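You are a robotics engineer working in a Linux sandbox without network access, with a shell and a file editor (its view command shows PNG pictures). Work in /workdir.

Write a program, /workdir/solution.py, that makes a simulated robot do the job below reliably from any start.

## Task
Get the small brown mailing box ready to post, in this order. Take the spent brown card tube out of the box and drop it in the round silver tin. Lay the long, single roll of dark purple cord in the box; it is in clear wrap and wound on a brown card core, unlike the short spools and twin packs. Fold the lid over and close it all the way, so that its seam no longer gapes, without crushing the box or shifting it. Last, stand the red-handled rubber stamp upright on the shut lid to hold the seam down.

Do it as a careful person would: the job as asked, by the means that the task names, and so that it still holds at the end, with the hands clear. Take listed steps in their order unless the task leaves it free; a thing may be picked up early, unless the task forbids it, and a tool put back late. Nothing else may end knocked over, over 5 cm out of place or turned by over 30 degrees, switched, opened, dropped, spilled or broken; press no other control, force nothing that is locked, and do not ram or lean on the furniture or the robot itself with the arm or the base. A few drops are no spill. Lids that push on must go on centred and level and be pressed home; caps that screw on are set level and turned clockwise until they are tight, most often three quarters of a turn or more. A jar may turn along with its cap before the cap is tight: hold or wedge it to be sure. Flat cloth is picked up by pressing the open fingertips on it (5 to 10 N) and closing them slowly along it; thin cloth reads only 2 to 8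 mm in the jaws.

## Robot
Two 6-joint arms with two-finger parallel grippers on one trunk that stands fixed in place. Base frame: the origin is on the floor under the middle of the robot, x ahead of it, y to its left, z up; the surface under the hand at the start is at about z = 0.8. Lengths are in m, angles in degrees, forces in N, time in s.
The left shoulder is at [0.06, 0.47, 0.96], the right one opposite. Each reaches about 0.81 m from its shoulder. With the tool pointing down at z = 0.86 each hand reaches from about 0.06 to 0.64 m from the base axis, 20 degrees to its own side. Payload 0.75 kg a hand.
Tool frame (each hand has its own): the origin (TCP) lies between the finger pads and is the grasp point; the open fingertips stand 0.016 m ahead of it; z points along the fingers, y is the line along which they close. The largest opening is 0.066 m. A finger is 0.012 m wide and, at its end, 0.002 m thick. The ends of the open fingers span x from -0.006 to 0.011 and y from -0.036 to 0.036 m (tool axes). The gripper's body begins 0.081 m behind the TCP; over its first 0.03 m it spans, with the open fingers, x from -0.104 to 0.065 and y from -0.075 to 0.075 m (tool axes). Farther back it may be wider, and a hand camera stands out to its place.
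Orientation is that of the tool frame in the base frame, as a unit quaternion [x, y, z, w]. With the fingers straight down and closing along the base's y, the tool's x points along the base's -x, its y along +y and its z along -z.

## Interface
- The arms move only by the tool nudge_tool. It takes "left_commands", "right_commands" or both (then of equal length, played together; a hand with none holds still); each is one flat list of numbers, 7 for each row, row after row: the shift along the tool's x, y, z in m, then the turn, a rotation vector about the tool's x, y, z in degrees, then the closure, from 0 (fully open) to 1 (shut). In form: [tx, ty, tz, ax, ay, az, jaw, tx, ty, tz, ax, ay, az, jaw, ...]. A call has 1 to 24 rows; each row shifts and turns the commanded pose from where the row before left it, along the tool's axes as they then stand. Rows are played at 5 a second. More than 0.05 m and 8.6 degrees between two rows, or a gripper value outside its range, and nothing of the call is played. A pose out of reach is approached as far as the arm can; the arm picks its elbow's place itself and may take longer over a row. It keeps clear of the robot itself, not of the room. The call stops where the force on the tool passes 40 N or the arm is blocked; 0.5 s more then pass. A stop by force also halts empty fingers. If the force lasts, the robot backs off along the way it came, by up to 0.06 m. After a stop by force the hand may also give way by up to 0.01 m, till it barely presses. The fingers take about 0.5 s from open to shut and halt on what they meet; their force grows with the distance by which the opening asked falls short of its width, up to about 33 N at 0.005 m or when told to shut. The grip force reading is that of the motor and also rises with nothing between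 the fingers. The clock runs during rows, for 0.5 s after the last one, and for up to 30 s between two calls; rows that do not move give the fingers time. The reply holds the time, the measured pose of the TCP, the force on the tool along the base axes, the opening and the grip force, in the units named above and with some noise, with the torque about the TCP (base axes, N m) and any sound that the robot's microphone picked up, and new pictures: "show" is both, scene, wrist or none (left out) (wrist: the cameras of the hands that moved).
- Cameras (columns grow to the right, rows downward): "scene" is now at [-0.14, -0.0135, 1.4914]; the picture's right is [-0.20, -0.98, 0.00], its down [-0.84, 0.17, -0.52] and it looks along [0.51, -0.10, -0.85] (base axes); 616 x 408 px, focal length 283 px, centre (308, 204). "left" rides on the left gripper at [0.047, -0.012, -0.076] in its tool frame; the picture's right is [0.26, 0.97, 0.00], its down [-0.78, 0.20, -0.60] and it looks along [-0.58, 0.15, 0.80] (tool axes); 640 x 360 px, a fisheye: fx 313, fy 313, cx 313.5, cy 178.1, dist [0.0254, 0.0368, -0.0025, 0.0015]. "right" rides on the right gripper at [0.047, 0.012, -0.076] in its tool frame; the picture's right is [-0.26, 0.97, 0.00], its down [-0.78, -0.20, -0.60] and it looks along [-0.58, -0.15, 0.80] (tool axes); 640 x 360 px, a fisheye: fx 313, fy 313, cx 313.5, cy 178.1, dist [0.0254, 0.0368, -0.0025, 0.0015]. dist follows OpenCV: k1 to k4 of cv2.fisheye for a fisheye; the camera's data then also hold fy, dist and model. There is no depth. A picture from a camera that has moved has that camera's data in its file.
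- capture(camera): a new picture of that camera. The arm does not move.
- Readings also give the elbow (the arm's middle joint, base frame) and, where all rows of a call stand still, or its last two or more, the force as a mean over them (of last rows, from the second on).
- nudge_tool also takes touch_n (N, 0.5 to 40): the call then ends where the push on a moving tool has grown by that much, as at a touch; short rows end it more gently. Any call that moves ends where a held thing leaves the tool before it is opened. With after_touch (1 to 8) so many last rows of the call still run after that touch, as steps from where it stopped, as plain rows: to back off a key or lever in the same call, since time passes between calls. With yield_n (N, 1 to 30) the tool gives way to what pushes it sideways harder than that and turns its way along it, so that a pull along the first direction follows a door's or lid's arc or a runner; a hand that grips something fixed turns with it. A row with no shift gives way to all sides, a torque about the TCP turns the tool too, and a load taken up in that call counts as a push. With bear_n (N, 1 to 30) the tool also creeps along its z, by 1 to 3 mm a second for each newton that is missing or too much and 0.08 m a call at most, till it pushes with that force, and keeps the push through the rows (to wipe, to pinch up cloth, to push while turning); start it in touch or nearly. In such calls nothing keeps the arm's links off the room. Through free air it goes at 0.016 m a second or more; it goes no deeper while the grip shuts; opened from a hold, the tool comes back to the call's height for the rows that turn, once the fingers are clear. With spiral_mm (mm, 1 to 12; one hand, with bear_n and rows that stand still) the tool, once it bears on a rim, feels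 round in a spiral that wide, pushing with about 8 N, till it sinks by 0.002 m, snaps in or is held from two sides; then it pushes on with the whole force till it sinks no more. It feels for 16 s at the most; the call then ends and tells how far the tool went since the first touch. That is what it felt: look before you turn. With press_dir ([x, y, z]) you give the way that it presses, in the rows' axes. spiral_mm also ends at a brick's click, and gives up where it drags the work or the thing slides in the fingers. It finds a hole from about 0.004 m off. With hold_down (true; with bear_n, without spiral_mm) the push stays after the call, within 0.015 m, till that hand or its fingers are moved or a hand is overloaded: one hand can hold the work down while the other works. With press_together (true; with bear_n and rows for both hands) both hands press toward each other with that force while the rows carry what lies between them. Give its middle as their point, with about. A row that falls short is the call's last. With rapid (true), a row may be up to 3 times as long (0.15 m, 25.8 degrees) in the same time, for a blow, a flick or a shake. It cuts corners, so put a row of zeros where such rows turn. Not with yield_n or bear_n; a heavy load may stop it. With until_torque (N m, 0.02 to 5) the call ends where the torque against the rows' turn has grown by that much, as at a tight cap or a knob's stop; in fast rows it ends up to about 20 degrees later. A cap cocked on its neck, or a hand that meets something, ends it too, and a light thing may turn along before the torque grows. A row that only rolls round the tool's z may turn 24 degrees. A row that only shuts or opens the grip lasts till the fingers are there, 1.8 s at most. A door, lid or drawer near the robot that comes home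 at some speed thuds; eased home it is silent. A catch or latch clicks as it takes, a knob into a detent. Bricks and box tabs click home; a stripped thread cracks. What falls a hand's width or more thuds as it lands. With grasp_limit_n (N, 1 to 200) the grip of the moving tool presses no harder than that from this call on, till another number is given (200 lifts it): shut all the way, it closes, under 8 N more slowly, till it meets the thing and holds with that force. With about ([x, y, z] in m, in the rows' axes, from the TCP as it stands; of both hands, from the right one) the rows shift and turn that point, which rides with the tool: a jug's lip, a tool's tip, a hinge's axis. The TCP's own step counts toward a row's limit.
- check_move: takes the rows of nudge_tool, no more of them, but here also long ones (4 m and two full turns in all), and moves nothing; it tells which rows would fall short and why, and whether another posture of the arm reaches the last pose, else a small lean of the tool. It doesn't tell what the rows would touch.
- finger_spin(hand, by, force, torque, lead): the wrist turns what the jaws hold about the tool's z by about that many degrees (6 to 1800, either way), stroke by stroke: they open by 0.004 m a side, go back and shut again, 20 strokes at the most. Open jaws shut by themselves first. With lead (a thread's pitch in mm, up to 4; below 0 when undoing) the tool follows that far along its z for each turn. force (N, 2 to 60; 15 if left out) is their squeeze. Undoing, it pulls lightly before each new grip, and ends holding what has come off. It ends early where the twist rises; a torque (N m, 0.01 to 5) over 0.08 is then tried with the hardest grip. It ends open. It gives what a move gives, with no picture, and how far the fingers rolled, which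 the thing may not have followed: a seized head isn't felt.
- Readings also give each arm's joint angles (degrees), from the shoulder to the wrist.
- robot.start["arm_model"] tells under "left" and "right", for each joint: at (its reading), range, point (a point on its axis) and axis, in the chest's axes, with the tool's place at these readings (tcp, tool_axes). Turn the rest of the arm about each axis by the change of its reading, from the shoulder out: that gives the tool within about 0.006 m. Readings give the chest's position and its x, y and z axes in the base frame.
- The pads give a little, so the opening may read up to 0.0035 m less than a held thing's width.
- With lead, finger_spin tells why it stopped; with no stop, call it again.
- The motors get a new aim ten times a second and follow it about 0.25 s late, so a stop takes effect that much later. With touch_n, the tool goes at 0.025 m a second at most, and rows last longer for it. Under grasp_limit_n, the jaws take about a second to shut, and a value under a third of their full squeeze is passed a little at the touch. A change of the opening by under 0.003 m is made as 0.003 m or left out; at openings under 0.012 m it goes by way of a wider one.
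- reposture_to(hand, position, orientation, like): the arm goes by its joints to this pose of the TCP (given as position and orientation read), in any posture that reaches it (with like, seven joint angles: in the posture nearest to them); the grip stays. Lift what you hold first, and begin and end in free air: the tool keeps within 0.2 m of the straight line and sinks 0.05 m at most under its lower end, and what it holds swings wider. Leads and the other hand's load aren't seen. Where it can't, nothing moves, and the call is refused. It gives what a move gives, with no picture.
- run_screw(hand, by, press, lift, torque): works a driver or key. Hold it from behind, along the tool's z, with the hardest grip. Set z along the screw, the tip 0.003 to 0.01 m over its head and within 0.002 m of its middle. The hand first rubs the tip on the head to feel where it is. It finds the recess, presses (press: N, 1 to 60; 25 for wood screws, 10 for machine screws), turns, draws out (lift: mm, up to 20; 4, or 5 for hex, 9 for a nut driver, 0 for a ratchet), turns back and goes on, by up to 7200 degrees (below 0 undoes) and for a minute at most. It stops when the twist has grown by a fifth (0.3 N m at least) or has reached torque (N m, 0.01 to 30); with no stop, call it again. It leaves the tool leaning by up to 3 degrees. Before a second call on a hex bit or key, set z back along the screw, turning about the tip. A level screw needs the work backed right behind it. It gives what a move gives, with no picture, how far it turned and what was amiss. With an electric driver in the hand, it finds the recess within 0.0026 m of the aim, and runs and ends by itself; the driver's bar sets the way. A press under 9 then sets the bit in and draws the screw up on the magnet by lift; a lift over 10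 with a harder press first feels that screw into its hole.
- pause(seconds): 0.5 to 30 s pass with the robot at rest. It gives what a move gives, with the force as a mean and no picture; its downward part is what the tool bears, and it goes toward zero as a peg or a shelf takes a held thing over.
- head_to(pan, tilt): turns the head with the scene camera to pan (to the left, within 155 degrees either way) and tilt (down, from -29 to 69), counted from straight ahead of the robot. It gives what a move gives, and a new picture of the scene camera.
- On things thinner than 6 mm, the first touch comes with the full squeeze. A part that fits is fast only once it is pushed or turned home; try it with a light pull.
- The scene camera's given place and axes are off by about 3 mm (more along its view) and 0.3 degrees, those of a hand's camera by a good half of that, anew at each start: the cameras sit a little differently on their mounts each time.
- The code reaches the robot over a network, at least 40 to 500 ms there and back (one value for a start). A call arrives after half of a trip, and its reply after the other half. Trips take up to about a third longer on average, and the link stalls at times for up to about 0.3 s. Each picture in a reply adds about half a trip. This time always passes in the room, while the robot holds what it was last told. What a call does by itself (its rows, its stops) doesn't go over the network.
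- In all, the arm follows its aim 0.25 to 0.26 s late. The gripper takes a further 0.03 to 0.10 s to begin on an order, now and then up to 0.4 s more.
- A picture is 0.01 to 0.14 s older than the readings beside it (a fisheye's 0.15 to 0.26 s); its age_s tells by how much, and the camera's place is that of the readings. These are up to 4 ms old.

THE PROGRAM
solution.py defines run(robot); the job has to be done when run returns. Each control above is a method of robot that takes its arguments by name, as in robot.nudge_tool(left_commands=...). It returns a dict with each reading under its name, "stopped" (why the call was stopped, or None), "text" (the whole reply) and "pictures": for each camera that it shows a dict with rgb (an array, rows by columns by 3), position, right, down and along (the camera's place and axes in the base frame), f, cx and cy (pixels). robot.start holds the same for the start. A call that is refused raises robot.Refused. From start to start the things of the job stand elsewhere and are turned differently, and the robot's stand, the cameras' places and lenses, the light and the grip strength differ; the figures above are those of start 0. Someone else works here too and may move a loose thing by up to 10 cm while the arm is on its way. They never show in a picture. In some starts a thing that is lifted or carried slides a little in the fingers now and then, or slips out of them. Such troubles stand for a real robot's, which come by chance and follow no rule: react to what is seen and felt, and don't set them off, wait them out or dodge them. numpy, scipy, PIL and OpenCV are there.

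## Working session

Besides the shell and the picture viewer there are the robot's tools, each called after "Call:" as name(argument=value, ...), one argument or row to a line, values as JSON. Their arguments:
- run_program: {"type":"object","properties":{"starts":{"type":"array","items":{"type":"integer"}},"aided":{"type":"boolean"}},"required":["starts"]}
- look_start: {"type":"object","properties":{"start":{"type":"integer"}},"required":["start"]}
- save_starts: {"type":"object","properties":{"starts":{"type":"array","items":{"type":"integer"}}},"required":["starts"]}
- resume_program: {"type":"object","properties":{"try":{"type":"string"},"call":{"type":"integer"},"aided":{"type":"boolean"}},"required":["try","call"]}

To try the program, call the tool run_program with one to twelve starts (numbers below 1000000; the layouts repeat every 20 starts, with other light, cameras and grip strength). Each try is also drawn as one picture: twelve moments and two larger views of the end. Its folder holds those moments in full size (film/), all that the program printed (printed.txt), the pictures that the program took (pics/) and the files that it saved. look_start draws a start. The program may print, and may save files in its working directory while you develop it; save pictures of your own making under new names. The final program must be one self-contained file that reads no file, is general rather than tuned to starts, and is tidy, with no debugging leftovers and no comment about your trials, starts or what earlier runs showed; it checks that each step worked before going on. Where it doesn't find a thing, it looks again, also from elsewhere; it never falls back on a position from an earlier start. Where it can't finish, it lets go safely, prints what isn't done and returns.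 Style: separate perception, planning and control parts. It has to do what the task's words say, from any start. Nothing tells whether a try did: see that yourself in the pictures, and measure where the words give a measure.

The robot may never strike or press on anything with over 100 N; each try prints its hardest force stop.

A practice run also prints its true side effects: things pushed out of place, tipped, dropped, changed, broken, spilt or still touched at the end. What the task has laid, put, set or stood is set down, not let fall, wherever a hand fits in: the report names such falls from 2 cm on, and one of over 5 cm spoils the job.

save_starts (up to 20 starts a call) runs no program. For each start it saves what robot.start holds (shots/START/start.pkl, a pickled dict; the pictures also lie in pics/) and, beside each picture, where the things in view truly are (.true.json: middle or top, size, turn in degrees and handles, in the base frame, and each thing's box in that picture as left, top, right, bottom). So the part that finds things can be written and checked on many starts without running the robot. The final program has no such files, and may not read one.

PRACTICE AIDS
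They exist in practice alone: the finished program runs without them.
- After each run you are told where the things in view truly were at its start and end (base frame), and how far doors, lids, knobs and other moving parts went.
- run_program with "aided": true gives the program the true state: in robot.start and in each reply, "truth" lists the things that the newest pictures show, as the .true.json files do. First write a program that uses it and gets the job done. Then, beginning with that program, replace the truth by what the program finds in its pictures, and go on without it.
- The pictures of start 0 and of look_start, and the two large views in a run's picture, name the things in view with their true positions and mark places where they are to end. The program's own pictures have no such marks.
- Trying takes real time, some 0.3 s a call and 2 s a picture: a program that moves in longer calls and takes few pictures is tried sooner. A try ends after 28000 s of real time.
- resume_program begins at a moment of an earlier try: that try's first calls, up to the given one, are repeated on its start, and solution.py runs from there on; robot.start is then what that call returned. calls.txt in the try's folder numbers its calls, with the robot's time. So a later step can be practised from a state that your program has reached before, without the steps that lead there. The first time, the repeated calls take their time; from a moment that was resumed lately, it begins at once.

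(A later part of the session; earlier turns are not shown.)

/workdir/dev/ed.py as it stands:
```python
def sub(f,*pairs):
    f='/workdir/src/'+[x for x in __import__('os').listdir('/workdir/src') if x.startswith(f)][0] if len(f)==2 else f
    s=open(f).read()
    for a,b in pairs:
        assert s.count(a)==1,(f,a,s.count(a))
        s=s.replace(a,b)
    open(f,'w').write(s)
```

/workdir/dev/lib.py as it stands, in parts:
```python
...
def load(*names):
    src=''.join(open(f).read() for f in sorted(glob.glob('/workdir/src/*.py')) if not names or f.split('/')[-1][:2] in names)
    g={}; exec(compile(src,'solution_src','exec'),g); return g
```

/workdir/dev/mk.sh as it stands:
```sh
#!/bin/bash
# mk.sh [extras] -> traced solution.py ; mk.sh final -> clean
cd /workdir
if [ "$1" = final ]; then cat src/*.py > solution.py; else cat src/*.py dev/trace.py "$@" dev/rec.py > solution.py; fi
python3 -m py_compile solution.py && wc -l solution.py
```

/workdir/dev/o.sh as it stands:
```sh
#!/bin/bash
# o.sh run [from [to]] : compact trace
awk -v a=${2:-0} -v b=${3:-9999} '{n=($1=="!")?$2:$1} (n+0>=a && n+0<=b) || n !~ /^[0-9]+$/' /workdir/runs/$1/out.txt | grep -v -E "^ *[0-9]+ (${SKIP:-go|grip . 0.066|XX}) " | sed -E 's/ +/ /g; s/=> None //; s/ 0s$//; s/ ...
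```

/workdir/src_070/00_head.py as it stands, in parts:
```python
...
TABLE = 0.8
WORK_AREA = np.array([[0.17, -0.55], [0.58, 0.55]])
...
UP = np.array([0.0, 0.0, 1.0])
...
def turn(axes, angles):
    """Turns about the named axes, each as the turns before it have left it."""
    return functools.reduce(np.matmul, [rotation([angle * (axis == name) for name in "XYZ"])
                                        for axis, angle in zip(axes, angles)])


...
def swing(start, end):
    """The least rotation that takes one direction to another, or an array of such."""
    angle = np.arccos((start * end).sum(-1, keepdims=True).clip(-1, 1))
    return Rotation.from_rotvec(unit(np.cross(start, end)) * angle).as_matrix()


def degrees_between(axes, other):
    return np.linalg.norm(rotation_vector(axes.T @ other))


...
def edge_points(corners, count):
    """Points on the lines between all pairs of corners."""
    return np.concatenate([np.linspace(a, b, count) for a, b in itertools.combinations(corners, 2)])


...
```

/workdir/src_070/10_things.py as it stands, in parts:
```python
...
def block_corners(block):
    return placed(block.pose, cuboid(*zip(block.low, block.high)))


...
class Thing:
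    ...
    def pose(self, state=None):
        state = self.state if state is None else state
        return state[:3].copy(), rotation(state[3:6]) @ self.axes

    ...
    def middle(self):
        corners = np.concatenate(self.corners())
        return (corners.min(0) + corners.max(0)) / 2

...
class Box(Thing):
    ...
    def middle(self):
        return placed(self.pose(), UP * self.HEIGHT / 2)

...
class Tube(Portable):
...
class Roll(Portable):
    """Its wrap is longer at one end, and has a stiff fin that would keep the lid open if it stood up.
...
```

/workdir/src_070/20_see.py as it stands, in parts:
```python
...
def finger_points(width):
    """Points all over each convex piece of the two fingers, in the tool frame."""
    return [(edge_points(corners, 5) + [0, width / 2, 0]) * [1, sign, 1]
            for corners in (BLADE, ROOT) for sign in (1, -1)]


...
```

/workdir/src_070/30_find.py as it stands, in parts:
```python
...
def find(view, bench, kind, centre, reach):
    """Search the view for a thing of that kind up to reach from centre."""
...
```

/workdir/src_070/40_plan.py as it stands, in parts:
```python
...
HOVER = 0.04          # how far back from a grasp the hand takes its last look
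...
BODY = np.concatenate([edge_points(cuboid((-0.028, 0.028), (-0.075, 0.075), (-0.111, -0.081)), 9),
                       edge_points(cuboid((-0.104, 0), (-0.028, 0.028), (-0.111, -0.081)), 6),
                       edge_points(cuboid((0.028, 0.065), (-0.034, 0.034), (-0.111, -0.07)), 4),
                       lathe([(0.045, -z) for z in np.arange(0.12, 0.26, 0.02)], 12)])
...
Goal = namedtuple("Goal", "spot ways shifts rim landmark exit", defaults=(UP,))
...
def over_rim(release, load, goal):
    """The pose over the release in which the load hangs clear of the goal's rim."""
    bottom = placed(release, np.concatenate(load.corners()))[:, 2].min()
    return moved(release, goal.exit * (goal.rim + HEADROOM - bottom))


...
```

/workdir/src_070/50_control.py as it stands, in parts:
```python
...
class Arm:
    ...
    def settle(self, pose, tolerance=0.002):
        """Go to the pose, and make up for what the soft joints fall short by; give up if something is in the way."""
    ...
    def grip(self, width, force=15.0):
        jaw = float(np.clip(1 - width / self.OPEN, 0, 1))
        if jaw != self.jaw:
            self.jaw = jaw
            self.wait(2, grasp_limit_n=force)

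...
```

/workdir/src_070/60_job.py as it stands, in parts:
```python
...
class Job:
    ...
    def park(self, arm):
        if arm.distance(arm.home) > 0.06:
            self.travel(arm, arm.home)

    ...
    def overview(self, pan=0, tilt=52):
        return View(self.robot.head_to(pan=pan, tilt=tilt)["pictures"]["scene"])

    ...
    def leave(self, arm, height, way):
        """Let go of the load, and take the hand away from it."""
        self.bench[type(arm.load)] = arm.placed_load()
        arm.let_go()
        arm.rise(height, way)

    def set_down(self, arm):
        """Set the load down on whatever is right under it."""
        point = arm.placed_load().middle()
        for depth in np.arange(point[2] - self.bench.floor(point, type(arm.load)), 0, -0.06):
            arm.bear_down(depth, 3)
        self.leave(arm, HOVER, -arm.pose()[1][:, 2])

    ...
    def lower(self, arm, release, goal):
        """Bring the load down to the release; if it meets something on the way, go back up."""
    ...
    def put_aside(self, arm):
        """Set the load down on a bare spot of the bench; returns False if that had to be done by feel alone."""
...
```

```bash
cd /workdir; cat dev/trace.py; cat dev/c.sh; cat dev/only_roll.py; cat dev/twist.py; cat dev/ed.py; bash dev/mk.sh; sed -n 125,145p runs/072_start354/calls.txt | tr '\n' ';'
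```

```text
def _trace():
    import time
    def fmt(x):
        if isinstance(x, Sighting): return 'S(%.2f %s)' % (x.rating, fmt(x.thing))
        if isinstance(x, Transfer): return 'T(%.1f %s %s -> %s %s)' % (x.cost, x.arm and x.arm.side, fmt(x.grasp), fmt(x.release), fmt(x.goal.landmark))
        if isinstance(x, Box): return 'Box%s yaw %.1f lid %.1f' % (x.state[:2].round(4), rotation_vector(x.pose()[1])[2], x.angle)
        if isinstance(x, Thing): return '%s%s z%s' % (type(x).__name__ + ('' if x.__class__ is not Roll else '^' if x.flat else '?'), x.pose()[0].round(4), x.pose()[1][:, 2].round(2))
        if isinstance(x, type): return x.__name__
        if isinstance(x, Arm): return x.side
        if isinstance(x, np.ndarray) and x.shape == (3, 3):
            a = Rotation.from_matrix(x @ np.diag([-1., 1, -1])).as_euler('ZYX', degrees=True); return '<%d,%d,%d>' % tuple(np.round(a * [1, -1, 1]))
        if isinstance(x, np.ndarray): return str(x.round(3))
        if isinstance(x, Goal): return ''
        if isinstance(x, tuple): return '(' + ' '.join(fmt(y) for y in x) + ')'
        if isinstance(x, (float, np.floating)): return '%.3f' % x
        return str(x) if isinstance(x, (bool, np.bool_, int, str, type(None))) else ''
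    def wrap(owner, name, args=True):
        f = owner[name] if isinstance(owner, dict) else getattr(owner, name)
        def g(*a, **k):
            if name == 'find': before = ([(k.__name__, x.state.copy(), x.axes) for k, x in a[1].items()], a[2].__name__, a[3], a[4], a[0].error.copy(), a[0].spread)
            t = time.process_time(); r = f(*a, **k); extra = ''
            if name in ('find', 'align') and r.error is not None and isinstance(a[0], HandView): extra = ' d%s e%s' % (((a[0].tool(r.error)[0] - a[0].tool()[0]) * 1e3).round(0), r.error.round(1))
            if name in ('find', 'align', 'find_in_hand'): REC.log[-1].setdefault('seen', []).append((name, r.rating, r.thing and (type(r.thing).__name__, r.thing.state, r.thing.axes), r.error))
            if name == 'find': REC.log[-1].setdefault('finds', []).append(before)
            if isinstance(a[0], Arm) and not isinstance(owner, dict): extra = ' at %s w%.3f F%s s%s' % (a[0].pose()[0].round(4), a[0].width(), np.round(a[0].reply[a[0].side + '_force']), a[0].sag.round(1))
            print(' %3d %s %s => %s%s %.0fs' % (len(REC.log) - 1, name, ' '.join(filter(None, map(fmt, a))) if args else '', fmt(r), extra, time.process_time() - t)); return r
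        if isinstance(owner, dict): owner[name] = g
        else: setattr(owner, name, g)
    for n in ('find', 'align'): wrap(globals(), n, False)
    for n in ('find_in_hand', 'read_label'): wrap(globals(), n)
    for n in ('plan_move', 'plan_lift', 'plan_nudge'): wrap(globals(), n, False)
    for n in ('settle', 'bear_down', 'grip', 'rise', 'feel_floor', 'go'): wrap(Arm, n)
    for n in ('travel', 'pick', 'put', 'lower', 'note_slip', 'has_moved', 'put_aside', 'set_down', 'nudge', 'tip_over'): wrap(Job, n)
    play = Arm.play
    def p(self, rows, **o):
        n = len(REC.log)
        try: return play(self, rows, **o)
        finally:
            s = REC.log[n]; snd = [l for l in s['text'].splitlines() if 'sound' in l.lower() or 'hear' in l.lower()]
            if s['stopped'] or snd: print('! %d %s %s' % (n, s['stopped'], snd))
    Arm.play = p
_trace()
#!/bin/bash
SKIP='go|travel|settle|rise|bear_down|feel_floor|find_in_hand|has_moved|grip \w+ 0.0[3-6][0-9]|note_slip|put_aside' bash /workdir/dev/o.sh "$@" | grep -v "find => S(.* Tin" | sed -E 's/ e\[[^]]*\]//; s/ [0-9]+s$//; s/ F\[.*//; s/; the commanded.*//; s/ d\[-?0 -?0 -?0\]//; s/pick (.) Roll .*\) /pick \1 /'


# practice only: begin at the roll's step (use with resume_program)
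def _only():
    init = Job.__init__
    def i(self, robot):
        if 'arm_model' not in robot.start:
            import pickle
            robot.start['arm_model'] = pickle.load(open('/workdir/runs/056_start275/log.pkl', 'rb'))[0]['arm_model']
        init(self, robot)
        self.steps = self.steps[1:2]
    Job.__init__ = i
    play = Arm.play
    def p(self, rows, **o):
        try: return play(self, rows, **o)
        finally:
            if self.load: print(' %3d width %.4f taken %.4f force %.1f' % (len(REC.log) - 1, self.width(), self.taken_at, self.reply[self.side + '_finger_force']))
    Arm.play = p
_only()


# practice only: take the roll off centre and ease the grip in mid carry, to rehearse the recovery
def _twist():
    follow, state, grips = Arm.follow, {'n': 0}, Roll.GRIPS
    Roll.GRIPS = cuboid((-0.03, 0.03), [0], (0.005, 0.009))
    def f(self, poses, free=True):
        done = follow(self, poses, free)
        if isinstance(self.load, Roll) and 'done' not in state:
            k = state.setdefault('k', 4 + int(abs(self.robot.start['left_position'][0]) * 1e4) % 6)
            state['n'] += 1
            if state['n'] >= k or self.pose()[0][1] < state.get('y', 0) + 0.02:
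                state['done'] = True; Roll.GRIPS = grips
                self.wait(8, grasp_limit_n=1); self.wait(4, grasp_limit_n=28)
                self.taken_at += 0.01
                print(' %3d TWIST at %s w %.4f' % (len(REC.log) - 1, self.pose()[0].round(3), self.width()))
        return done
    Arm.follow = f
    def do(self):
        state['y'] = 0
        self.survey(); state['y'] = self.bench[Box].state[1]
        for name, step in list(self.steps)[:2]:
            step(); self.steps = [s for s in self.steps if s[0] != name]
    Job.do = do
_twist()
def sub(f,*pairs):
    f='/workdir/src/'+[x for x in __import__('os').listdir('/workdir/src') if x.startswith(f)][0] if len(f)==2 else f
    s=open(f).read()
    for a,b in pairs:
        assert s.count(a)==1,(f,a,s.count(a))
        s=s.replace(a,b)
    open(f,'w').write(s)
1856 solution.py
125 291.0 s nudge_tool;126 291.8 s nudge_tool;127 292.8 s nudge_tool;128 295.9 s nudge_tool;129 297.5 s nudge_tool;130 298.8 s nudge_tool;131 301.2 s nudge_tool;132 302.6 s nudge_tool;133 303.9 s nudge_tool;134 305.1 s nudge_tool;135 305.9 s nudge_tool;136 308.0 s nudge_tool;137 309.6 s pause;138 310.9 s nudge_tool;139 312.2 s nudge_tool;140 313.0 s nudge_tool;141 314.4 s nudge_tool;142 315.6 s nudge_tool;143 316.6 s nudge_tool;144 317.4 s nudge_tool;145 318.8 s nudge_tool;
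```

Call:
run_program(
  starts=[354,350],
)

```text
start 354: the program ran to its end; ended at 267 s after 116 calls; force stops 0; side effects: none; picture: runs/073_start354/film.png
truly, at the start (base frame, m): spent card core middle [0.39, 0.0, 0.825], turned -90.0 degrees; scrap tin top [0.395, -0.237, 0.804], turned 3.0 degrees; wrapped purple cone middle [0.444, 0.176, 0.815], turned -90.0 degrees; mailing box top [0.39, 0.0, 0.804], turned 90.0 degrees; mailing box lid middle [0.318, 0.0, 0.901], turned to 110.0 degrees (shut 0.0, open 115.0); rubber stamp middle [0.451, -0.36, 0.839], turned 31.0 degrees; mailing box top top [0.314, 0.0, 0.905], turned 90.0 degrees; scrap tin middle [0.395, -0.237, 0.825], turned 3.0 degrees; kraft mailing box middle [0.39, 0.0, 0.821], turned 90.0 degrees; bench scale tare button middle [0.544, -0.255, 0.819], slid to -0.0 (shut 0.0, open 0.002); jade blue cord spool middle [0.603, 0.059, 0.922], turned -90.0 degrees; navy twin pack middle [0.562, -0.06, 0.814], turned -93.0 degrees; whale-fall blue cord spool middle [0.603, 0.089, 0.922], turned -90.0 degrees; prussian blue cord spool middle [0.603, 0.118, 0.922], turned -90.0 degrees; iceland blue cord spool middle [0.603, 0.148, 0.922], turned -90.0 degrees; kraft sample tray middle [0.62, 0.08, 0.944], turned -90.0 degrees
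truly, at the end (base frame, m): spent card core middle [0.39, -0.241, 0.825], turned -59.0 degrees; scrap tin top [0.395, -0.237, 0.804], turned 3.0 degrees; mailing box lid middle [0.402, -0.001, 0.842], turned to -0.0 degrees (shut 0.0, open 115.0); rubber stamp middle [0.41, -0.001, 0.883], turned 77.0 degrees; mailing box top top [0.408, -0.001, 0.844], turned 90.0 degrees; sponge middle [0.32, -0.6, 0.816]; scrap tin middle [0.395, -0.237, 0.825], turned 3.0 degrees; spray bottle trigger middle [0.388, -0.807, 1.025], turned to -0.0 degrees (shut 0.0, open 20.0); empty bobbin middle [0.535, 0.545, 0.822], turned 110.0 degrees; empty bobbin middle [0.525, 0.59, 0.822], turned 70.0 degrees; wrapped ivory spool middle [0.554, 0.443, 0.814], turned 46.0 degrees; wrapped coral spool middle [0.538, 0.336, 0.814], turned 72.0 degrees; wrapped lilac spool middle [0.527, 0.291, 0.814], turned 174.0 degrees; red cord sample sachet middle [0.55, -0.565, 0.801], turned -86.0 degrees; blue cord cone middle [0.605, 0.5, 0.862], turned -90.0 degrees; blossom twin pack middle [0.585, 0.389, 0.814], turned -52.0 degrees
truly, parts that move: mailing box lid turns from 0 (shut) to 115 (open) degrees: 110 at the start, -0 to 110.1 on the way, -0 at the end; bench scale tare button slides from 0 (shut) to 2 (open) mm: -0 at the start, -0 to -0 on the way, -0 at the end; spray bottle trigger turns from 0 (shut) to 20 (open) degrees: -0 at the start, -0 to -0 on the way, -0 at the end; printer power switch turns from -12 (shut) to 12 (open) degrees: -12 at the start, -12 to -12 on the way, -12 at the end; print button slides from 0 (shut) to 2 (open) mm: -0 at the start, -0 to -0 on the way, -0 at the end
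! 51 stopped in row 4 (left hand): the held thing left the tool; the commanded pose is now the measured one []
! 88 None ['heard: thud']
The box is ready to post.

start 350: the program ran to its end; ended at 378 s after 171 calls; force stops 0; side effects: none; picture: runs/073_start350/film.png
truly, at the start (base frame, m): spent card core middle [0.39, 0.1, 0.825], turned -90.0 degrees; scrap tin top [0.442, -0.182, 0.804], turned 84.0 degrees; wrapped purple cone middle [0.444, 0.276, 0.815], turned -90.0 degrees; mailing box top [0.39, 0.1, 0.804], turned 90.0 degrees; mailing box lid middle [0.318, 0.1, 0.901], turned to 110.0 degrees (shut 0.0, open 115.0); rubber stamp middle [0.381, -0.069, 0.839], turned 18.0 degrees; mailing box top top [0.314, 0.1, 0.905], turned 90.0 degrees; iceland blue cord spool middle [0.603, 0.248, 0.922], turned -90.0 degrees; prussian blue cord spool middle [0.603, 0.218, 0.922], turned -90.0 degrees; kraft mailing box middle [0.39, 0.1, 0.821], turned 90.0 degrees; whale-fall blue cord spool middle [0.603, 0.189, 0.922], turned -90.0 degrees; scrap tin middle [0.442, -0.182, 0.825], turned 84.0 degrees; sea blue cord spool middle [0.632, 0.247, 0.956], turned -90.0 degrees; jade blue cord spool middle [0.603, 0.159, 0.922], turned -90.0 degrees; wave blue cord spool middle [0.632, 0.218, 0.956], turned -90.0 degrees; moonlight blue cord spool middle [0.632, 0.188, 0.956], turned -90.0 degrees
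truly, at the end (base frame, m): spent card core middle [0.448, -0.176, 0.826], turned -144.0 degrees; mailing box top [0.385, 0.096, 0.804], turned 90.0 degrees; mailing box lid middle [0.394, 0.097, 0.842], turned to -0.0 degrees (shut 0.0, open 115.0); rubber stamp middle [0.402, 0.095, 0.883], turned 35.0 degrees; mailing box top top [0.4, 0.097, 0.844], turned 90.0 degrees; sponge middle [0.32, -0.5, 0.816]; spray bottle trigger middle [0.388, -0.707, 1.025], turned to -0.0 degrees (shut 0.0, open 20.0); spray bottle middle [0.42, -0.725, 0.935], turned -30.0 degrees; wrapped lilac spool middle [0.527, 0.391, 0.814], turned 174.0 degrees; wrapped coral spool middle [0.538, 0.436, 0.814], turned 72.0 degrees; red cord sample sachet middle [0.55, -0.465, 0.801], turned -86.0 degrees; green cord sample sachet middle [0.54, -0.545, 0.801], turned -96.0 degrees; scrap tin middle [0.442, -0.182, 0.825], turned 84.0 degrees; wrapped ivory spool middle [0.554, 0.543, 0.814], turned 46.0 degrees; empty bobbin middle [0.535, 0.645, 0.822], turned 110.0 degrees; blossom twin pack middle [0.585, 0.489, 0.814], turned -52.0 degrees
truly, parts that move: mailing box lid turns from 0 (shut) to 115 (open) degrees: 110 at the start, -0 to 110.5 on the way, -0 at the end; bench scale tare button slides from 0 (shut) to 2 (open) mm: -0 at the start, -0 to -0 on the way, -0 at the end; spray bottle trigger turns from 0 (shut) to 20 (open) degrees: -0 at the start, -0 to -0 on the way, -0 at the end
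! 40 stopped in row 4 (left hand): the held thing left the tool; the commanded pose is now the measured one []
! 83 stopped in row 4 (left hand): the held thing left the tool; the commanded pose is now the measured one []
The box is ready to post.
```

```bash
cd /workdir; bash dev/c.sh 073_start354 33 85; echo ------; bash dev/c.sh 073_start350 30 140
```

```text
 33 put R <30,2,0> => True
 34 find => S(.90 Box[.3906 .0008] yaw .2 lid 111.1)
 38 align => S(.67 Tin[.3963 -.2387 .8001] z[0 0 1]) d[-1 -3 3]
 38 find => S(.89 Tube[.3907 -.2419 .8251] z[.01 -0 1])
 42 find => S(.92 Box[.3906 .0008] yaw .2 lid 111.0)
 42 align => S(.97 Box[.3906 -0] yaw -.6 lid 110.1) d[1 -1 2]
 44 find => S(.82 Roll?[.4311 .1692 .8149] z[1 -0 -0])
 44 read_label Roll?[.4311 .1692 .8149] z[1 -0 -0] => Roll^[.4311 .1692 .8149] z[-1 0 0]
 44 plan_move => T(11.7 L ([.43 .171 .82] <0,18,0>) -> ([.382 .013 .83] <-85,17,-16>) Box)
 46 align => S(.95 Roll^[.4312 .1693 .8149] z[-1 .01 0]) d[-0 -3 3]
 50 grip L 0 28.000 at [.4314 .1695 .8181] w.044
! 51 stopped in row 4 (L hand): the held thing L the tool
 54 find => S(.90 Box[.3907 .0009] yaw .2 lid 110.9)
 58 find => S(.85 Roll?[.435 .1665 .8148] z[-.99 .16 0])
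 58 read_label Roll?[.435 .1665 .8148] z[-.99 .16 0] => Roll^[.435 .1665 .8148] z[-.99 .16 0]
 58 plan_move => T(11.3 L ([.434 .169 .82] <-9,18,0>) -> ([.382 .013 .83] <-85,17,-16>) Box)
 60 align => S(.95 Roll^[.4352 .1667 .8148] z[-.99 .16 0]) d[-0 -4 3]
 65 grip L 0 28.000 at [.4372 .1648 .8184] w.043
 66 pick L 0 => True
 76 align => S(.08 Box[.3906 .0001] yaw -.3 lid 110.1) d[-2 0 -3]
 77 find => S(.95 Box[.3909 .001] yaw .5 lid 111.1)
 77 align => S(.08 Box[.3906 .0001] yaw -.3 lid 110.1) d[-2 0 -3]
 79 lower L ([.381 .009 .83] <-85,18,-16>) => True
 81 put L <-85,17,-16> => True
 84 align => S(.80 Box[.3907 -.0001] yaw -.6 lid 109.2) d[-1 0 -4]
 84 find => S(.70 Roll^[.3658 .0123 .8191] z[-.02 1 0])
 84 read_label Roll^[.3658 .0123 .8191] z[-.02 1 0] => Roll^[.3658 .0123 .8191] z[-.02 1 0]
 85 grip L 0 5 at [.3931 .064 .9525] w.000
The box is ready to post.
------
 31 find => S(.95 Box[.3878 .0952] yaw .8 lid 110.1)
 31 align => S(.98 Box[.3888 .0949] yaw .8 lid 110.2) d[3 -4 3]
 33 find => S(.65 Roll?[.4323 .2634 .8149] z[1 .03 -0])
 33 read_label Roll?[.4323 .2634 .8149] z[1 .03 -0] => Roll^[.4323 .2634 .8149] z[-1 -.03 0]
 33 plan_move => T(8.6 L ([.431 .266 .82] <2,10,0>) -> ([.382 .107 .83] <-86,10,-16>) Box)
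 35 align => S(.93 Roll^[.4327 .2634 .8149] z[-1 -.03 0]) d[-2 -2 4]
 39 grip L 0 28.000 at [.4338 .263 .8182] w.043
! 40 stopped in row 4 (L hand): the held thing L the tool
 43 find => S(.93 Box[.3877 .0955] yaw 1.1 lid 110.0)
 47 find => S(.76 Roll?[.4371 .2452 .815] z[1 .09 -0])
 47 read_label Roll?[.4371 .2452 .815] z[1 .09 -0] => Roll?[.4371 .2452 .815] z[-1 -.09 0]
 47 plan_move => T(8.2 L ([.437 .245 .824] <5,2,0>) -> ([.39 .095 .83] <-89,2,-8>) Box)
 49 align => S(.80 Roll?[.4373 .2452 .815] z[-1 -.08 0]) d[-0 -1 2]
 53 grip L 0 28.000 at [.4363 .2434 .817] w.029
 54 pick L 0 => True
 58 lower L ([.419 .246 .818] <0,2,0>) => True
 60 put L <5,2,0> => True
 65 tip_over L
 66 find => S(.96 Box[.3879 .0953] yaw 1.0 lid 109.6)
 69 find => S(.79 Roll?[.4206 .27 .815] z[1 -.01 -0])
 69 read_label Roll?[.4206 .27 .815] z[1 -.01 -0] => Roll^[.4206 .27 .815] z[-1 .01 0]
 69 plan_move => T(10.3 L ([.419 .273 .824] <-1,10,-8>) -> ([.383 .107 .83] <-86,9,-16>) Box)
 71 align => S(.86 Roll^[.4208 .2697 .815] z[-1 .02 0]) d[-1 2 2]
 75 grip L 0 28.000 at [.4237 .2699 .8219] w.044
 76 pick L 0 => True
! 83 stopped in row 4 (L hand): the held thing L the tool
 86 find => S(.84 Box[.3883 .096] yaw 1.4 lid 110.0)
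 90 align => S(.97 Box[.3887 .096] yaw .4 lid 112.9) d[-1 -4 4]
 90 find => S(.82 Roll?[.3706 .0959 .8191] z[-.46 .89 -0])
 90 read_label Roll?[.3706 .0959 .8191] z[-.46 .89 -0] => Roll?[.3706 .0959 .8191] z[.46 -.89 0]
 92 align => S(.80 Box[.3887 .096] yaw .4 lid 111.0) d[-1 -5 2]
 92 find => S(.85 Roll?[.3709 .0963 .8191] z[-.46 .89 0])
 92 read_label Roll?[.3709 .0963 .8191] z[-.46 .89 0] => Roll?[.3709 .0963 .8191] z[.46 -.89 -0]
 92 plan_lift => T(17.9 L ([.384 .101 .826] <-63,-14,-8>) -> ([.384 .101 .826] <-63,-14,-8>) Box)
 95 align => S(.97 Roll?[.3708 .0964 .8191] z[.46 -.89 -0]) d[0 -1 2]
 100 grip L 0 28.000 at [.3845 .103 .8234] w.030
 101 pick L 0 => True
 109 lower L ([.381 .245 .821] <-62,-14,-8>) => True
 111 put L <-63,-14,-8> => True
 116 tip_over L
 117 find => S(.92 Box[.3828 .0929] yaw 1.4 lid 111.5)
 120 find => S(.94 Roll?[.3772 .2461 .815] z[-.45 .89 0])
 120 read_label Roll?[.3772 .2461 .815] z[-.45 .89 0] => Roll?[.3772 .2461 .815] z[.45 -.89 -0]
 120 plan_move => T(7.8 L ([.377 .246 .824] <-63,2,0>) -> ([.384 .093 .83] <-88,1,-8>) Box)
 122 align => S(.96 Roll?[.3774 .2461 .815] z[.45 -.89 -0]) d[-2 -2 3]
 126 grip L 0 28.000 at [.3746 .2446 .817] w.044
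 127 pick L 0 => True
 133 align => S(.01 Box[.3828 .093] yaw 1.3 lid 110.2) d[-1 -3 -0]
 134 find => S(.80 Box[.3835 .093] yaw 1.1 lid 112.4)
 134 align => S(.01 Box[.3828 .093] yaw 1.3 lid 110.2) d[-1 -3 -0]
 137 lower L ([.381 .093 .827] <-88,2,-8>) => True
 139 put L <-88,1,-8> => True
The box is ready to post.
```

```bash
cd /workdir/dev; cat > /tmp/e.py <<'EOF'
from ed import sub
sub('40',
('''    """Points all over the hand and over its load, in the tool frame."""
    blocks = load.blocks() if load else []
    return np.concatenate([*finger_points(width), BODY] + [edge_points(block_corners(block), 5) for block in blocks])
''',
'''    """Points all over the hand and over its load, in the tool frame. A roll that is held on edge may swing."""
    pieces = [edge_points(block_corners(block), 5) for block in (load.blocks() if load else [])]
    pitches = (0, -60, 60) if isinstance(load, Roll) and width < Roll.ON_EDGE else (0,)
    return np.concatenate([*finger_points(width), BODY] + [piece @ turn("Y", [pitch])
                                                           for piece in pieces for pitch in pitches])
'''),
('''def on_bench(spot, ways):
    return Goal(spot, ways, np.zeros((1, 3)), TABLE, None)
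''',
'''def on_bench(spot, ways):
    """The load is brought there so high that it is clear of the bench even if it hangs end down."""
    return Goal(spot, ways, np.zeros((1, 3)), TABLE + 0.04, None)
'''))
sub('60',
('''            if release and degrees_between(tool, release[1]) < 12 and self.lower(arm, release, goal):
                self.leave(arm, goal.rim - goal.spot[2] + 0.04, goal.exit)
                return True
        return False
''',
'''            if not release or degrees_between(tool, release[1]) > 12:
                continue
            if not goal.landmark:
                arm.settle(over_rim(release, arm.load, goal), 0.005)
                self.set_down(arm, UP)
                return True
            if self.lower(arm, release, goal):
                self.leave(arm, goal.rim - goal.spot[2] + 0.04, goal.exit)
                return True
        return False
'''),
('''    def set_down(self, arm):
        """Set the load down on whatever is right under it."""
''','''    def set_down(self, arm, way=None):
        """Let the load down by feel on whatever is right under it; the hand leaves that way, or else backward."""
'''),
('''        self.leave(arm, HOVER, -arm.pose()[1][:, 2])
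''','''        self.leave(arm, HOVER, -arm.pose()[1][:, 2] if way is None else way)
'''),
('''        if done and (arm.pose()[0][2] - release[0][2] < 0.015 or not goal.landmark):
''','''        if done and arm.pose()[0][2] - release[0][2] < 0.015:
'''),
('''        if not self.put_aside(arm):
            return
        arm.grip(arm.OPEN)
''','''        if not self.put_aside(arm) or self.bench[Roll].middle()[2] > TABLE + 2 * Roll.RADIUS:
            return      # it hung askew, so it has to be looked for first
        arm.grip(arm.OPEN)
'''))
EOF
python3 /tmp/e.py 2>&1 || (cp /tmp/e.py ./e_tmp.py && python3 e_tmp.py; rm e_tmp.py); cd ..; diff -r src src_070 | head -70; awk 'length>120' src/*.py; bash dev/mk.sh dev/only_roll.py; grep -n "class Bench" -A32 src/10_things.py
```

```text
Traceback (most recent call last):
  File "/tmp/e.py", line 1, in <module>
    from ed import sub
ModuleNotFoundError: No module named 'ed'
diff -r src/40_plan.py src_070/40_plan.py
77,81c77,79
<     """Points all over the hand and over its load, in the tool frame. A roll that is held on edge may swing."""
<     pieces = [edge_points(block_corners(block), 5) for block in (load.blocks() if load else [])]
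<     pitches = (0, -60, 60) if isinstance(load, Roll) and width < Roll.ON_EDGE else (0,)
<     return np.concatenate([*finger_points(width), BODY] + [piece @ turn("Y", [pitch])
<                                                            for piece in pieces for pitch in pitches])
---
>     """Points all over the hand and over its load, in the tool frame."""
>     blocks = load.blocks() if load else []
>     return np.concatenate([*finger_points(width), BODY] + [edge_points(block_corners(block), 5) for block in blocks])
291,292c289
<     """The load is brought there so high that it is clear of the bench even if it hangs end down."""
<     return Goal(spot, ways, np.zeros((1, 3)), TABLE + 0.04, None)
---
>     return Goal(spot, ways, np.zeros((1, 3)), TABLE, None)
diff -r src/60_job.py src_070/60_job.py
243,244c243,244
<         if not self.put_aside(arm) or self.bench[Roll].middle()[2] > TABLE + 2 * Roll.RADIUS:
<             return      # it hung askew, so it has to be looked for first
---
>         if not self.put_aside(arm):
>             return
283,289c283
<             if not release or degrees_between(tool, release[1]) > 12:
<                 continue
<             if not goal.landmark:
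<                 arm.settle(over_rim(release, arm.load, goal), 0.005)
<                 self.set_down(arm, UP)
<                 return True
<             if self.lower(arm, release, goal):
---
>             if release and degrees_between(tool, release[1]) < 12 and self.lower(arm, release, goal):
300,301c294,295
<     def set_down(self, arm, way=None):
<         """Let the load down by feel on whatever is right under it; the hand leaves that way, or else backward."""
---
>     def set_down(self, arm):
>         """Set the load down on whatever is right under it."""
305c299
<         self.leave(arm, HOVER, -arm.pose()[1][:, 2] if way is None else way)
---
>         self.leave(arm, HOVER, -arm.pose()[1][:, 2])
322c316
<         if done and arm.pose()[0][2] - release[0][2] < 0.015:
---
>         if done and (arm.pose()[0][2] - release[0][2] < 0.015 or not goal.landmark):
1884 solution.py
250:class Bench(dict):
251-    """The things, each under its class, as they were last seen."""
252-
253-    # The top, which a fingertip may come close to, and the raised stock at the back of the bench.
254-    FIXTURES = [ledge(0, -1, -1, -0.008), ledge(0.57, -0.03, 0.06, 0.155), ledge(0.61, -0.03, 0.06, 0.22),
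255-                ledge(0.67, -1, 0, 0.22)]
256-    # What a hand that is on its way keeps clear of besides: the top itself and the loose stock on it.
257-    STOCK = [ledge(0, -1, -1, 0.003), ledge(STOCK_LINE, -1, 0, 0.04)]
258-
259-    def others(self, *kinds):
260-        return [thing for kind, thing in self.items() if kind not in kinds]
261-
262-    def blocks(self, *left_out):
263-        return self.FIXTURES + [block for thing in self.others(*left_out) for block in thing.blocks()]
264-
265-    def holder(self, point):
266-        """The kind of container that the point is in or close to, if any."""
267-        kind = max((Tin, Box), key=lambda kind: self[kind].inset(point))
268-        return kind if self[kind].inset(point) > -0.04 else None
269-
270-    def admits(self, thing):
271-        """Whether the thing could rest where it is: borne on both sides of its middle, and in no wall."""
272-        if not isinstance(thing, Portable):
273-            return True
274-        balls, axis = thing.balls(), thing.pose()[1][:, 2]
275-        gaps, further = (self.wall_gaps(balls + step * axis) - thing.BALL for step in (0, 0.002))
276-        propped = (gaps < 0.01) & (abs(further - gaps) > 0.0005)      # a wall that runs alongside bears nothing
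277-        borne = propped | (balls[:, 2] - self.floor(balls, type(thing)) - thing.BALL < 0.01)
278-        reach = (balls - balls.mean(0))[borne, :2] @ axis[:2]
279-        return gaps[thing.SOLID].min() > -0.003 and (reach < 0.003).any() and (reach > -0.003).any()
280-
281-    def opening(self, thing):
282-        """How wide the fingers are to be open as they come to the thing."""
```

```bash
cd /workdir; cat > dev/from_roll.py <<'EOF'


# practice only: begin at the roll's step with the tube already in the tin and the roll somewhere in the box
def _only():
    init, survey = Job.__init__, Job.survey
    def i(self, robot):
        if 'arm_model' not in robot.start:
            import pickle
            robot.start['arm_model'] = pickle.load(open('/workdir/runs/073_start354/log.pkl', 'rb'))[0]['arm_model']
        init(self, robot)
        self.steps = self.steps[1:2]
    def s(self):
        for arm in self.arms: self.park(arm)
        view, middle = self.overview(), np.r_[WORK_AREA.mean(0), TABLE]
        for kind in (Box, Tin, Stamp): self.bench[kind] = find(view, self.bench, kind, middle, 1.0).thing
        self.bench[Tube] = Tube(self.bench[Tin].state[:3] + 0.025 * UP)
        self.bench[Roll] = Roll(self.bench[Box].middle(), turn("ZY", [90, 90]))
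    Job.__init__, Job.survey = i, s
_only()
EOF
bash dev/mk.sh dev/from_roll.py; sed -n 104,118p runs/072_start354/calls.txt | tr '\n' ';'
```

```text
1884 solution.py
104 226.9 s nudge_tool;105 228.9 s nudge_tool;106 230.4 s pause;107 232.4 s nudge_tool;108 233.4 s head_to;109 234.9 s head_to;110 236.2 s nudge_tool;111 238.0 s nudge_tool;112 238.8 s nudge_tool;113 248.7 s nudge_tool;114 249.7 s head_to;115 253.7 s head_to;116 257.9 s head_to;117 264.6 s nudge_tool;118 265.4 s nudge_tool;
```

Call:
resume_program(
  try="072_start354",
  call=114,
)

```text
start 354: the program ran to its end; ended at 377 s after 60 calls; force stops 0; side effects: none; picture: runs/074_start354/film.png
truly, at the start (base frame, m): spent card core middle [0.39, 0.0, 0.825], turned -90.0 degrees; scrap tin top [0.395, -0.237, 0.804], turned 3.0 degrees; wrapped purple cone middle [0.444, 0.176, 0.815], turned -90.0 degrees; mailing box top [0.39, 0.0, 0.804], turned 90.0 degrees; mailing box lid middle [0.318, 0.0, 0.901], turned to 110.0 degrees (shut 0.0, open 115.0); rubber stamp middle [0.451, -0.36, 0.839], turned 31.0 degrees; mailing box top top [0.314, 0.0, 0.905], turned 90.0 degrees; scrap tin middle [0.395, -0.237, 0.825], turned 3.0 degrees; kraft mailing box middle [0.39, 0.0, 0.821], turned 90.0 degrees; bench scale tare button middle [0.544, -0.255, 0.819], slid to -0.0 (shut 0.0, open 0.002); jade blue cord spool middle [0.603, 0.059, 0.922], turned -90.0 degrees; navy twin pack middle [0.562, -0.06, 0.814], turned -93.0 degrees; whale-fall blue cord spool middle [0.603, 0.089, 0.922], turned -90.0 degrees; prussian blue cord spool middle [0.603, 0.118, 0.922], turned -90.0 degrees; iceland blue cord spool middle [0.603, 0.148, 0.922], turned -90.0 degrees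; kraft sample tray middle [0.62, 0.08, 0.944], turned -90.0 degrees
truly, at the end (base frame, m): spent card core middle [0.388, -0.24, 0.825], turned -178.0 degrees; scrap tin top [0.395, -0.237, 0.804], turned 3.0 degrees; wrapped purple cone middle [0.385, -0.009, 0.816], turned -4.0 degrees; mailing box top [0.392, 0.0, 0.804], turned 89.0 degrees; mailing box lid middle [0.315, 0.001, 0.899], turned to 115.0 degrees (shut 0.0, open 115.0); rubber stamp middle [0.451, -0.36, 0.839], turned 31.0 degrees; mailing box top top [0.311, 0.001, 0.903], turned 89.0 degrees; sponge middle [0.32, -0.6, 0.816]; scrap tin middle [0.395, -0.237, 0.825], turned 3.0 degrees; spray bottle trigger middle [0.388, -0.807, 1.025], turned to -0.0 degrees (shut 0.0, open 20.0); empty bobbin middle [0.535, 0.545, 0.822], turned 110.0 degrees; wrapped ivory spool middle [0.554, 0.443, 0.814], turned 46.0 degrees; wrapped coral spool middle [0.538, 0.336, 0.814], turned 72.0 degrees; wrapped lilac spool middle [0.527, 0.291, 0.814], turned 174.0 degrees; red cord sample sachet middle [0.55, -0.565, 0.801], turned -86.0 degrees; blue cord cone middle [0.605, 0.5, 0.862], turned -90.0 degrees
truly, parts that move: mailing box lid turns from 0 (shut) to 115 (open) degrees: 110 at the start, 110 to 115 on the way, 115 at the end; bench scale tare button slides from 0 (shut) to 2 (open) mm: -0 at the start, -0 to -0 on the way, -0 at the end; spray bottle trigger turns from 0 (shut) to 20 (open) degrees: -0 at the start, -0 to -0 on the way, -0 at the end
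The box is ready to post.
```

```bash
cd /workdir; SKIP='find_in_hand|has_moved|note_slip' bash dev/o.sh 074_start354 0 70 | sed -E 's/ e\[[^]]*\]//; s/ [0-9]+s$//; s/ s\[.*//' | cut -c1-170; ls runs/074_start354/pics/*.png | xargs -n1 basename | sed 's/.png//' | tr '\n' ' '
```

```text
 1 find => S(.90 Box[.3844 .0022] yaw .3 lid 115.2)
 1 find => S(.84 Tin[.3963 -.2387 .8] z[0 0 1])
 1 find => S(.88 Stamp[.4532 -.3629 .8] z[0 -0 1])
 2 travel L ([.384 .133 .976] <-90,20,0>)
 3 grip L .066 at [.3851 .1327 .971] w.066 F[-12 10 -2]
 5 find => S(.95 Box[.3844 .0022] yaw .3 lid 115.4)
 5 align => S(1.00 Box[.3846 .0021] yaw -.4 lid 113.9) d[-0 -1 2]
 6 travel L ([.384 .06 .95] <-90,2,0>)
 6 grip L .066 at [.3844 .0603 .9488] w.066 F[-15 19 -5]
 7 align => S(.94 Box[.3847 .0019] yaw -.1 lid 116.6) d[-1 -1 -1]
 7 find => S(.90 Roll?[.3941 .0183 .819] z[.41 .91 0]) d[0 -0 0]
 7 read_label Roll?[.3941 .0183 .819] z[.41 .91 0] => Roll?[.3941 .0183 .819] z[-.41 -.91 -0]
 7 plan_lift => T(12.6 L ([.394 .019 .828] <66,-6,0>) -> ([.394 .019 .828] <66,-6,0>) Box)
 8 grip L .054 at [.3849 .0599 .9486] w.054 F[1 -2 3]
 10 travel L ([.396 .023 .868] <66,-6,0>)
 10 settle L ([.396 .023 .868] <66,-6,0>) .004 => True at [.3949 .0211 .8676] w.054 F[-16 20 -1]
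 11 align => S(.92 Roll?[.394 .0183 .819] z[-.41 -.91 -0]) d[2 0 -0]
 12 go L ([.396 .022 .853] <66,-6,0>) .006 => True at [.3956 .0223 .8527] w.054 F[4 -5 5]
 12 settle L ([.396 .022 .853] <66,-6,0>) => True at [.3956 .0223 .8527] w.054 F[4 -5 5]
 13 go L ([.394 .019 .836] <66,-6,0>) => True at [.3941 .02 .8338] w.054 F[-3 5 3]
 14 bear_down L .025 3 at [.3932 .0186 .825] w.053 F[3 -6 7]
 14 feel_floor L .804 => True at [.3932 .0186 .8212] w.053 F[3 -6 7]
 15 grip L 0 28.000 at [.3936 .0185 .8187] w.028 F[2 -3 6]
 16 rise L .025 => True at [.3933 .0192 .8417] w.028 F[-2 3 -8]
 16 pick L Roll ([.394 .019 .828] <66,-6,0>) 0 => True
 21 travel L ([.4 .159 .881] <60,-6,0>)
 22 settle L ([.4 .159 .881] <60,-6,0>) .005 => True at [.3998 .1599 .8804] w.028 F[14 -13 -2]
 24 bear_down L .081 3 at [.4001 .1619 .8305] w.028 F[4 -3 6]
 25 bear_down L .021 3 at [.4007 .1609 .8253] w.028 F[2 -2 6]
 26 grip L .050 at [.3995 .161 .8238] w.050 F[3 -2 6]
 27 rise L .040 [0 0 1] => True at [.3991 .1619 .8626] w.050 F[-2 2 -10]
 27 set_down L [0 0 1]
 27 put L <66,-6,0> => True
 27 put_aside L => True
 28 grip L .066 at [.3995 .162 .864] w.066 F[-1 -0 -8]
 29 go L ([.4 .162 .852] <60,-6,0>) => True at [.3995 .1628 .8517] w.066 F[4 -3 6]
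 29 settle L ([.4 .162 .852] <60,-6,0>) => True at [.3995 .1628 .8517] w.066 F[4 -3 6]
 31 go L ([.33 .203 .852] <60,-6,0>) .003 => True at [.3302 .2018 .8525] w.066 F[13 -11 -5]
 32 rise L .040 => True at [.3289 .2016 .893] w.066 F[-1 2 -10]
 32 tip_over L
 33 find => S(.81 Box[.392 -0] yaw -1.1 lid 115.6)
 34 find => S(.91 Tin[.3963 -.2387 .8] z[0 0 1])
 35 travel L ([.358 .164 .925] <66,-10,0>)
 35 grip L .066 at [.3582 .1663 .9247] w.066 F[-12 10 -2]
 36 find => S(.82 Roll?[.3748 .1803 .815] z[.48 .88 -0]) d[0 -0 0]
 36 read_label Roll?[.3748 .1803 .815] z[.48 .88 -0] => Roll?[.3748 .1803 .815] z[-.48 -.88 0]
 36 plan_move => T(10.3 L ([.376 .182 .82] <-119,18,0>) -> ([.389 .002 .828] <-89,18,-8>) Box)
 36 grip L .066 at [.3588 .1656 .9253] w.066 F[-12 10 -3]
 38 travel L ([.382 .192 .858] <-119,18,0>)
 38 settle L ([.382 .192 .858] <-119,18,0>) .004 => True at [.3816 .1915 .8568] w.066 F[-3 1 5]
 39 align => S(.98 Roll?[.375 .1802 .815] z[-.49 -.87 0]) d[-5 -0 0]
 40 go L ([.379 .188 .844] <-119,18,0>) .006 => True at [.3796 .1872 .8443] w.066 F[4 -2 6]
 40 settle L ([.379 .188 .844] <-119,18,0>) => True at [.3796 .1872 .8443] w.066 F[4 -2 6]
 41 go L ([.376 .182 .828] <-119,18,0>) => True at [.3755 .1815 .8284] w.066 F[5 -2 6]
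 42 bear_down L .022 3 at [.3761 .1814 .8209] w.066 F[5 -1 8]
 42 feel_floor L .800 => True at [.3761 .1814 .8185] w.066 F[5 -1 8]
 43 grip L 0 28.000 at [.3748 .1818 .8179] w.044 F[4 0 8]
 44 rise L .025 => True at [.3748 .1818 .8438] w.044 F[-0 0 -11]
 44 pick L Roll ([.376 .182 .82] <-119,18,0>) 0 => True
 49 travel L ([.406 .001 .886] <-89,18,-8>)
 50 align => S(.02 Box[.3921 -0] yaw -1.3 lid 113.9) d[-2 1 -3]
 51 find => S(.95 Box[.3924 -.0003] yaw -1.1 lid 115.9)
 51 align => S(.02 Box[.3921 -0] yaw -1.3 lid 113.9) d[-2 1 -3]
 51 settle L ([.406 .001 .886] <-89,18,-8>) .005 => True at [.4065 .0006 .8866] w.044 F[-14 17 -1]
 52 go L ([.402 .001 .874] <-89,18,-8>) .006 => True at [.4017 .001 .8717] w.044 F[7 -7 4]
 53 go L ([.402 .001 .874] <-89,18,-8>) .006 => True at [.4024 .0017 .8724] w.044 F[-9 10 -6]
 53 settle L ([.402 .001 .874] <-89,18,-8>) => True at [.4024 .0017 .8724] w.044 F[-9 10 -6]
 54 go L ([.388 .001 .828] <-89,18,-8>) .005 => True at [.389 .0009 .8301] w.044 F[4 -4 5]
 54 lower L ([.388 .001 .828] <-89,18,-8>) => True
 55 grip L .051 at [.3887 .0016 .8296] w.051 F[-8 9 -1]
 56 rise L .076 [.3 -.006 1] => True at [.4123 .0008 .9094] w.051 F[-2 2 -9]
 56 put L <-89,18,-8> => True
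 57 travel L ([.39 .057 .953] <-90,2,0>)
 58 grip L .066 at [.39 .0563 .956] w.066 F[-3 5 -2]
 59 align => S(.92 Box[.3922 -.0001] yaw -1.4 lid 117.7) d[-1 -1 -1]
 59 find => S(.92 Roll?[.391 .0007 .8192] z[.08 1 -0]) d[0 0 -0]
 59 read_label Roll?[.391 .0007 .8192] z[.08 1 -0] => Roll?[.391 .0007 .8192] z[-.08 -1 0]
 60 travel L ([.22 .45 1.05] <0,0,0>)
The box is ready to post.
141_scene 142_scene 145_left 146_scene 148_left 153_left 165_left 177_scene 178_scene 180_left 183_left 195_left 196_scene 204_left 
```

```bash
cd /workdir; grep -h -B1 -A2 -E "bear_down (left|right) 0\.1[0-9][0-9]" runs/0[4-7]*/out.txt | sed -E 's/ s\[.*//' | cut -c1-150 | head -40; sed -n 22,27p runs/074_start354/calls.txt;  tail -45 runs/074_start354/calls.txt | head -12
```

```text
  51 go left ([0.42 0.15 0.94] <-60,-1,-5>) 0.015 => True at [0.4204 0.1506 0.9395] w0.031 F[ 19. -17.   2.]
  52 bear_down left 0.136 3 => None at [0.4239 0.1516 0.9045] w0.031 F[ 4. -4.  6.]
  53 bear_down left 0.076 3 => None at [0.4249 0.1526 0.8565] w0.031 F[ 5. -4.  7.]
  54 bear_down left 0.016 3 => None at [0.4251 0.1527 0.8531] w0.030 F[ 4. -3.  6.]
--
  53 go left ([0.4  0.15 0.94] <-90,2,0>) 0.015 => True at [0.4001 0.1511 0.9416] w0.035 F[ 15. -16.   2.]
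  54 bear_down left 0.139 3 => None at [0.4052 0.1518 0.9102] w0.035 F[ 2. -2.  6.]
  55 bear_down left 0.079 3 => None at [0.4085 0.1531 0.8761] w0.034 F[ 3. -3.  6.]
  56 bear_down left 0.019 3 => None at [0.4095 0.1536 0.8634] w0.034 F[ 2. -2.  6.]
--
  49 go left ([0.4   0.198 0.94 ] <-66,7,-6>) 0.015 => True at [0.3988 0.1971 0.9392] w0.036 F[ 15. -11.   0.]
  50 bear_down left 0.139 3 => None at [0.4022 0.1943 0.9144] w0.036 F[ 2. -1.  7.]
  51 bear_down left 0.079 3 => None at [0.4023 0.1924 0.8884] w0.036 F[ 3. -0.  6.]
  52 bear_down left 0.019 3 => None at [0.4023 0.1913 0.8778] w0.036 F[ 2. -1.  6.]
--
  51 go left ([0.4   0.209 0.94 ] <-86,11,-16>) 0.015 => True at [0.3995 0.2108 0.9385] w0.039 F[ 16. -10.  -1.]
  53 bear_down left 0.137 3 => None at [0.3986 0.2129 0.9097] w0.039 F[ 3. -1.  5.]
  54 bear_down left 0.077 3 => None at [0.3996 0.2143 0.8822] w0.039 F[ 3. -1.  5.]
  55 bear_down left 0.017 3 => None at [0.3987 0.2155 0.8665] w0.039 F[ 2. -1.  5.]
--
  55 go left ([0.42  0.142 0.94 ] <-88,18,-8>) 0.015 => True at [0.4211 0.1408 0.9404] w0.038 F[ 19. -12.  -1.]
  57 bear_down left 0.138 3 => None at [0.4204 0.1411 0.908 ] w0.038 F[ 2. -2.  7.]
  58 bear_down left 0.078 3 => None at [0.421  0.1406 0.8722] w0.038 F[ 3. -2.  6.]
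  59 bear_down left 0.018 3 => None at [0.4215 0.1406 0.8522] w0.038 F[ 3. -2.  6.]
--
 104 go left ([0.4   0.148 0.94 ] <-87,19,-8>) 0.015 => True at [0.3981 0.148  0.9401] w0.038 F[ 16. -12.  -0.]
 107 bear_down left 0.137 3 => None at [0.3972 0.1494 0.9083] w0.028 F[ 2. -1.  6.]
 108 bear_down left 0.077 3 => None at [0.3983 0.1493 0.8744] w0.028 F[ 2. -2.  6.]
 109 bear_down left 0.017 3 => None at [0.3979 0.15   0.8564] w0.028 F[ 2. -3.  7.]
22 68.5 s nudge_tool
23 71.3 s nudge_tool
24 72.3 s head_to
25 73.8 s head_to
26 75.4 s nudge_tool
27 76.5 s nudge_tool
130 290.3 s nudge_tool
131 292.7 s nudge_tool
132 294.1 s nudge_tool
133 295.4 s nudge_tool
134 296.8 s nudge_tool
135 297.7 s nudge_tool
136 298.5 s nudge_tool
137 299.3 s nudge_tool
138 304.7 s nudge_tool
139 307.2 s nudge_tool
140 308.4 s nudge_tool
141 310.1 s nudge_tool
```

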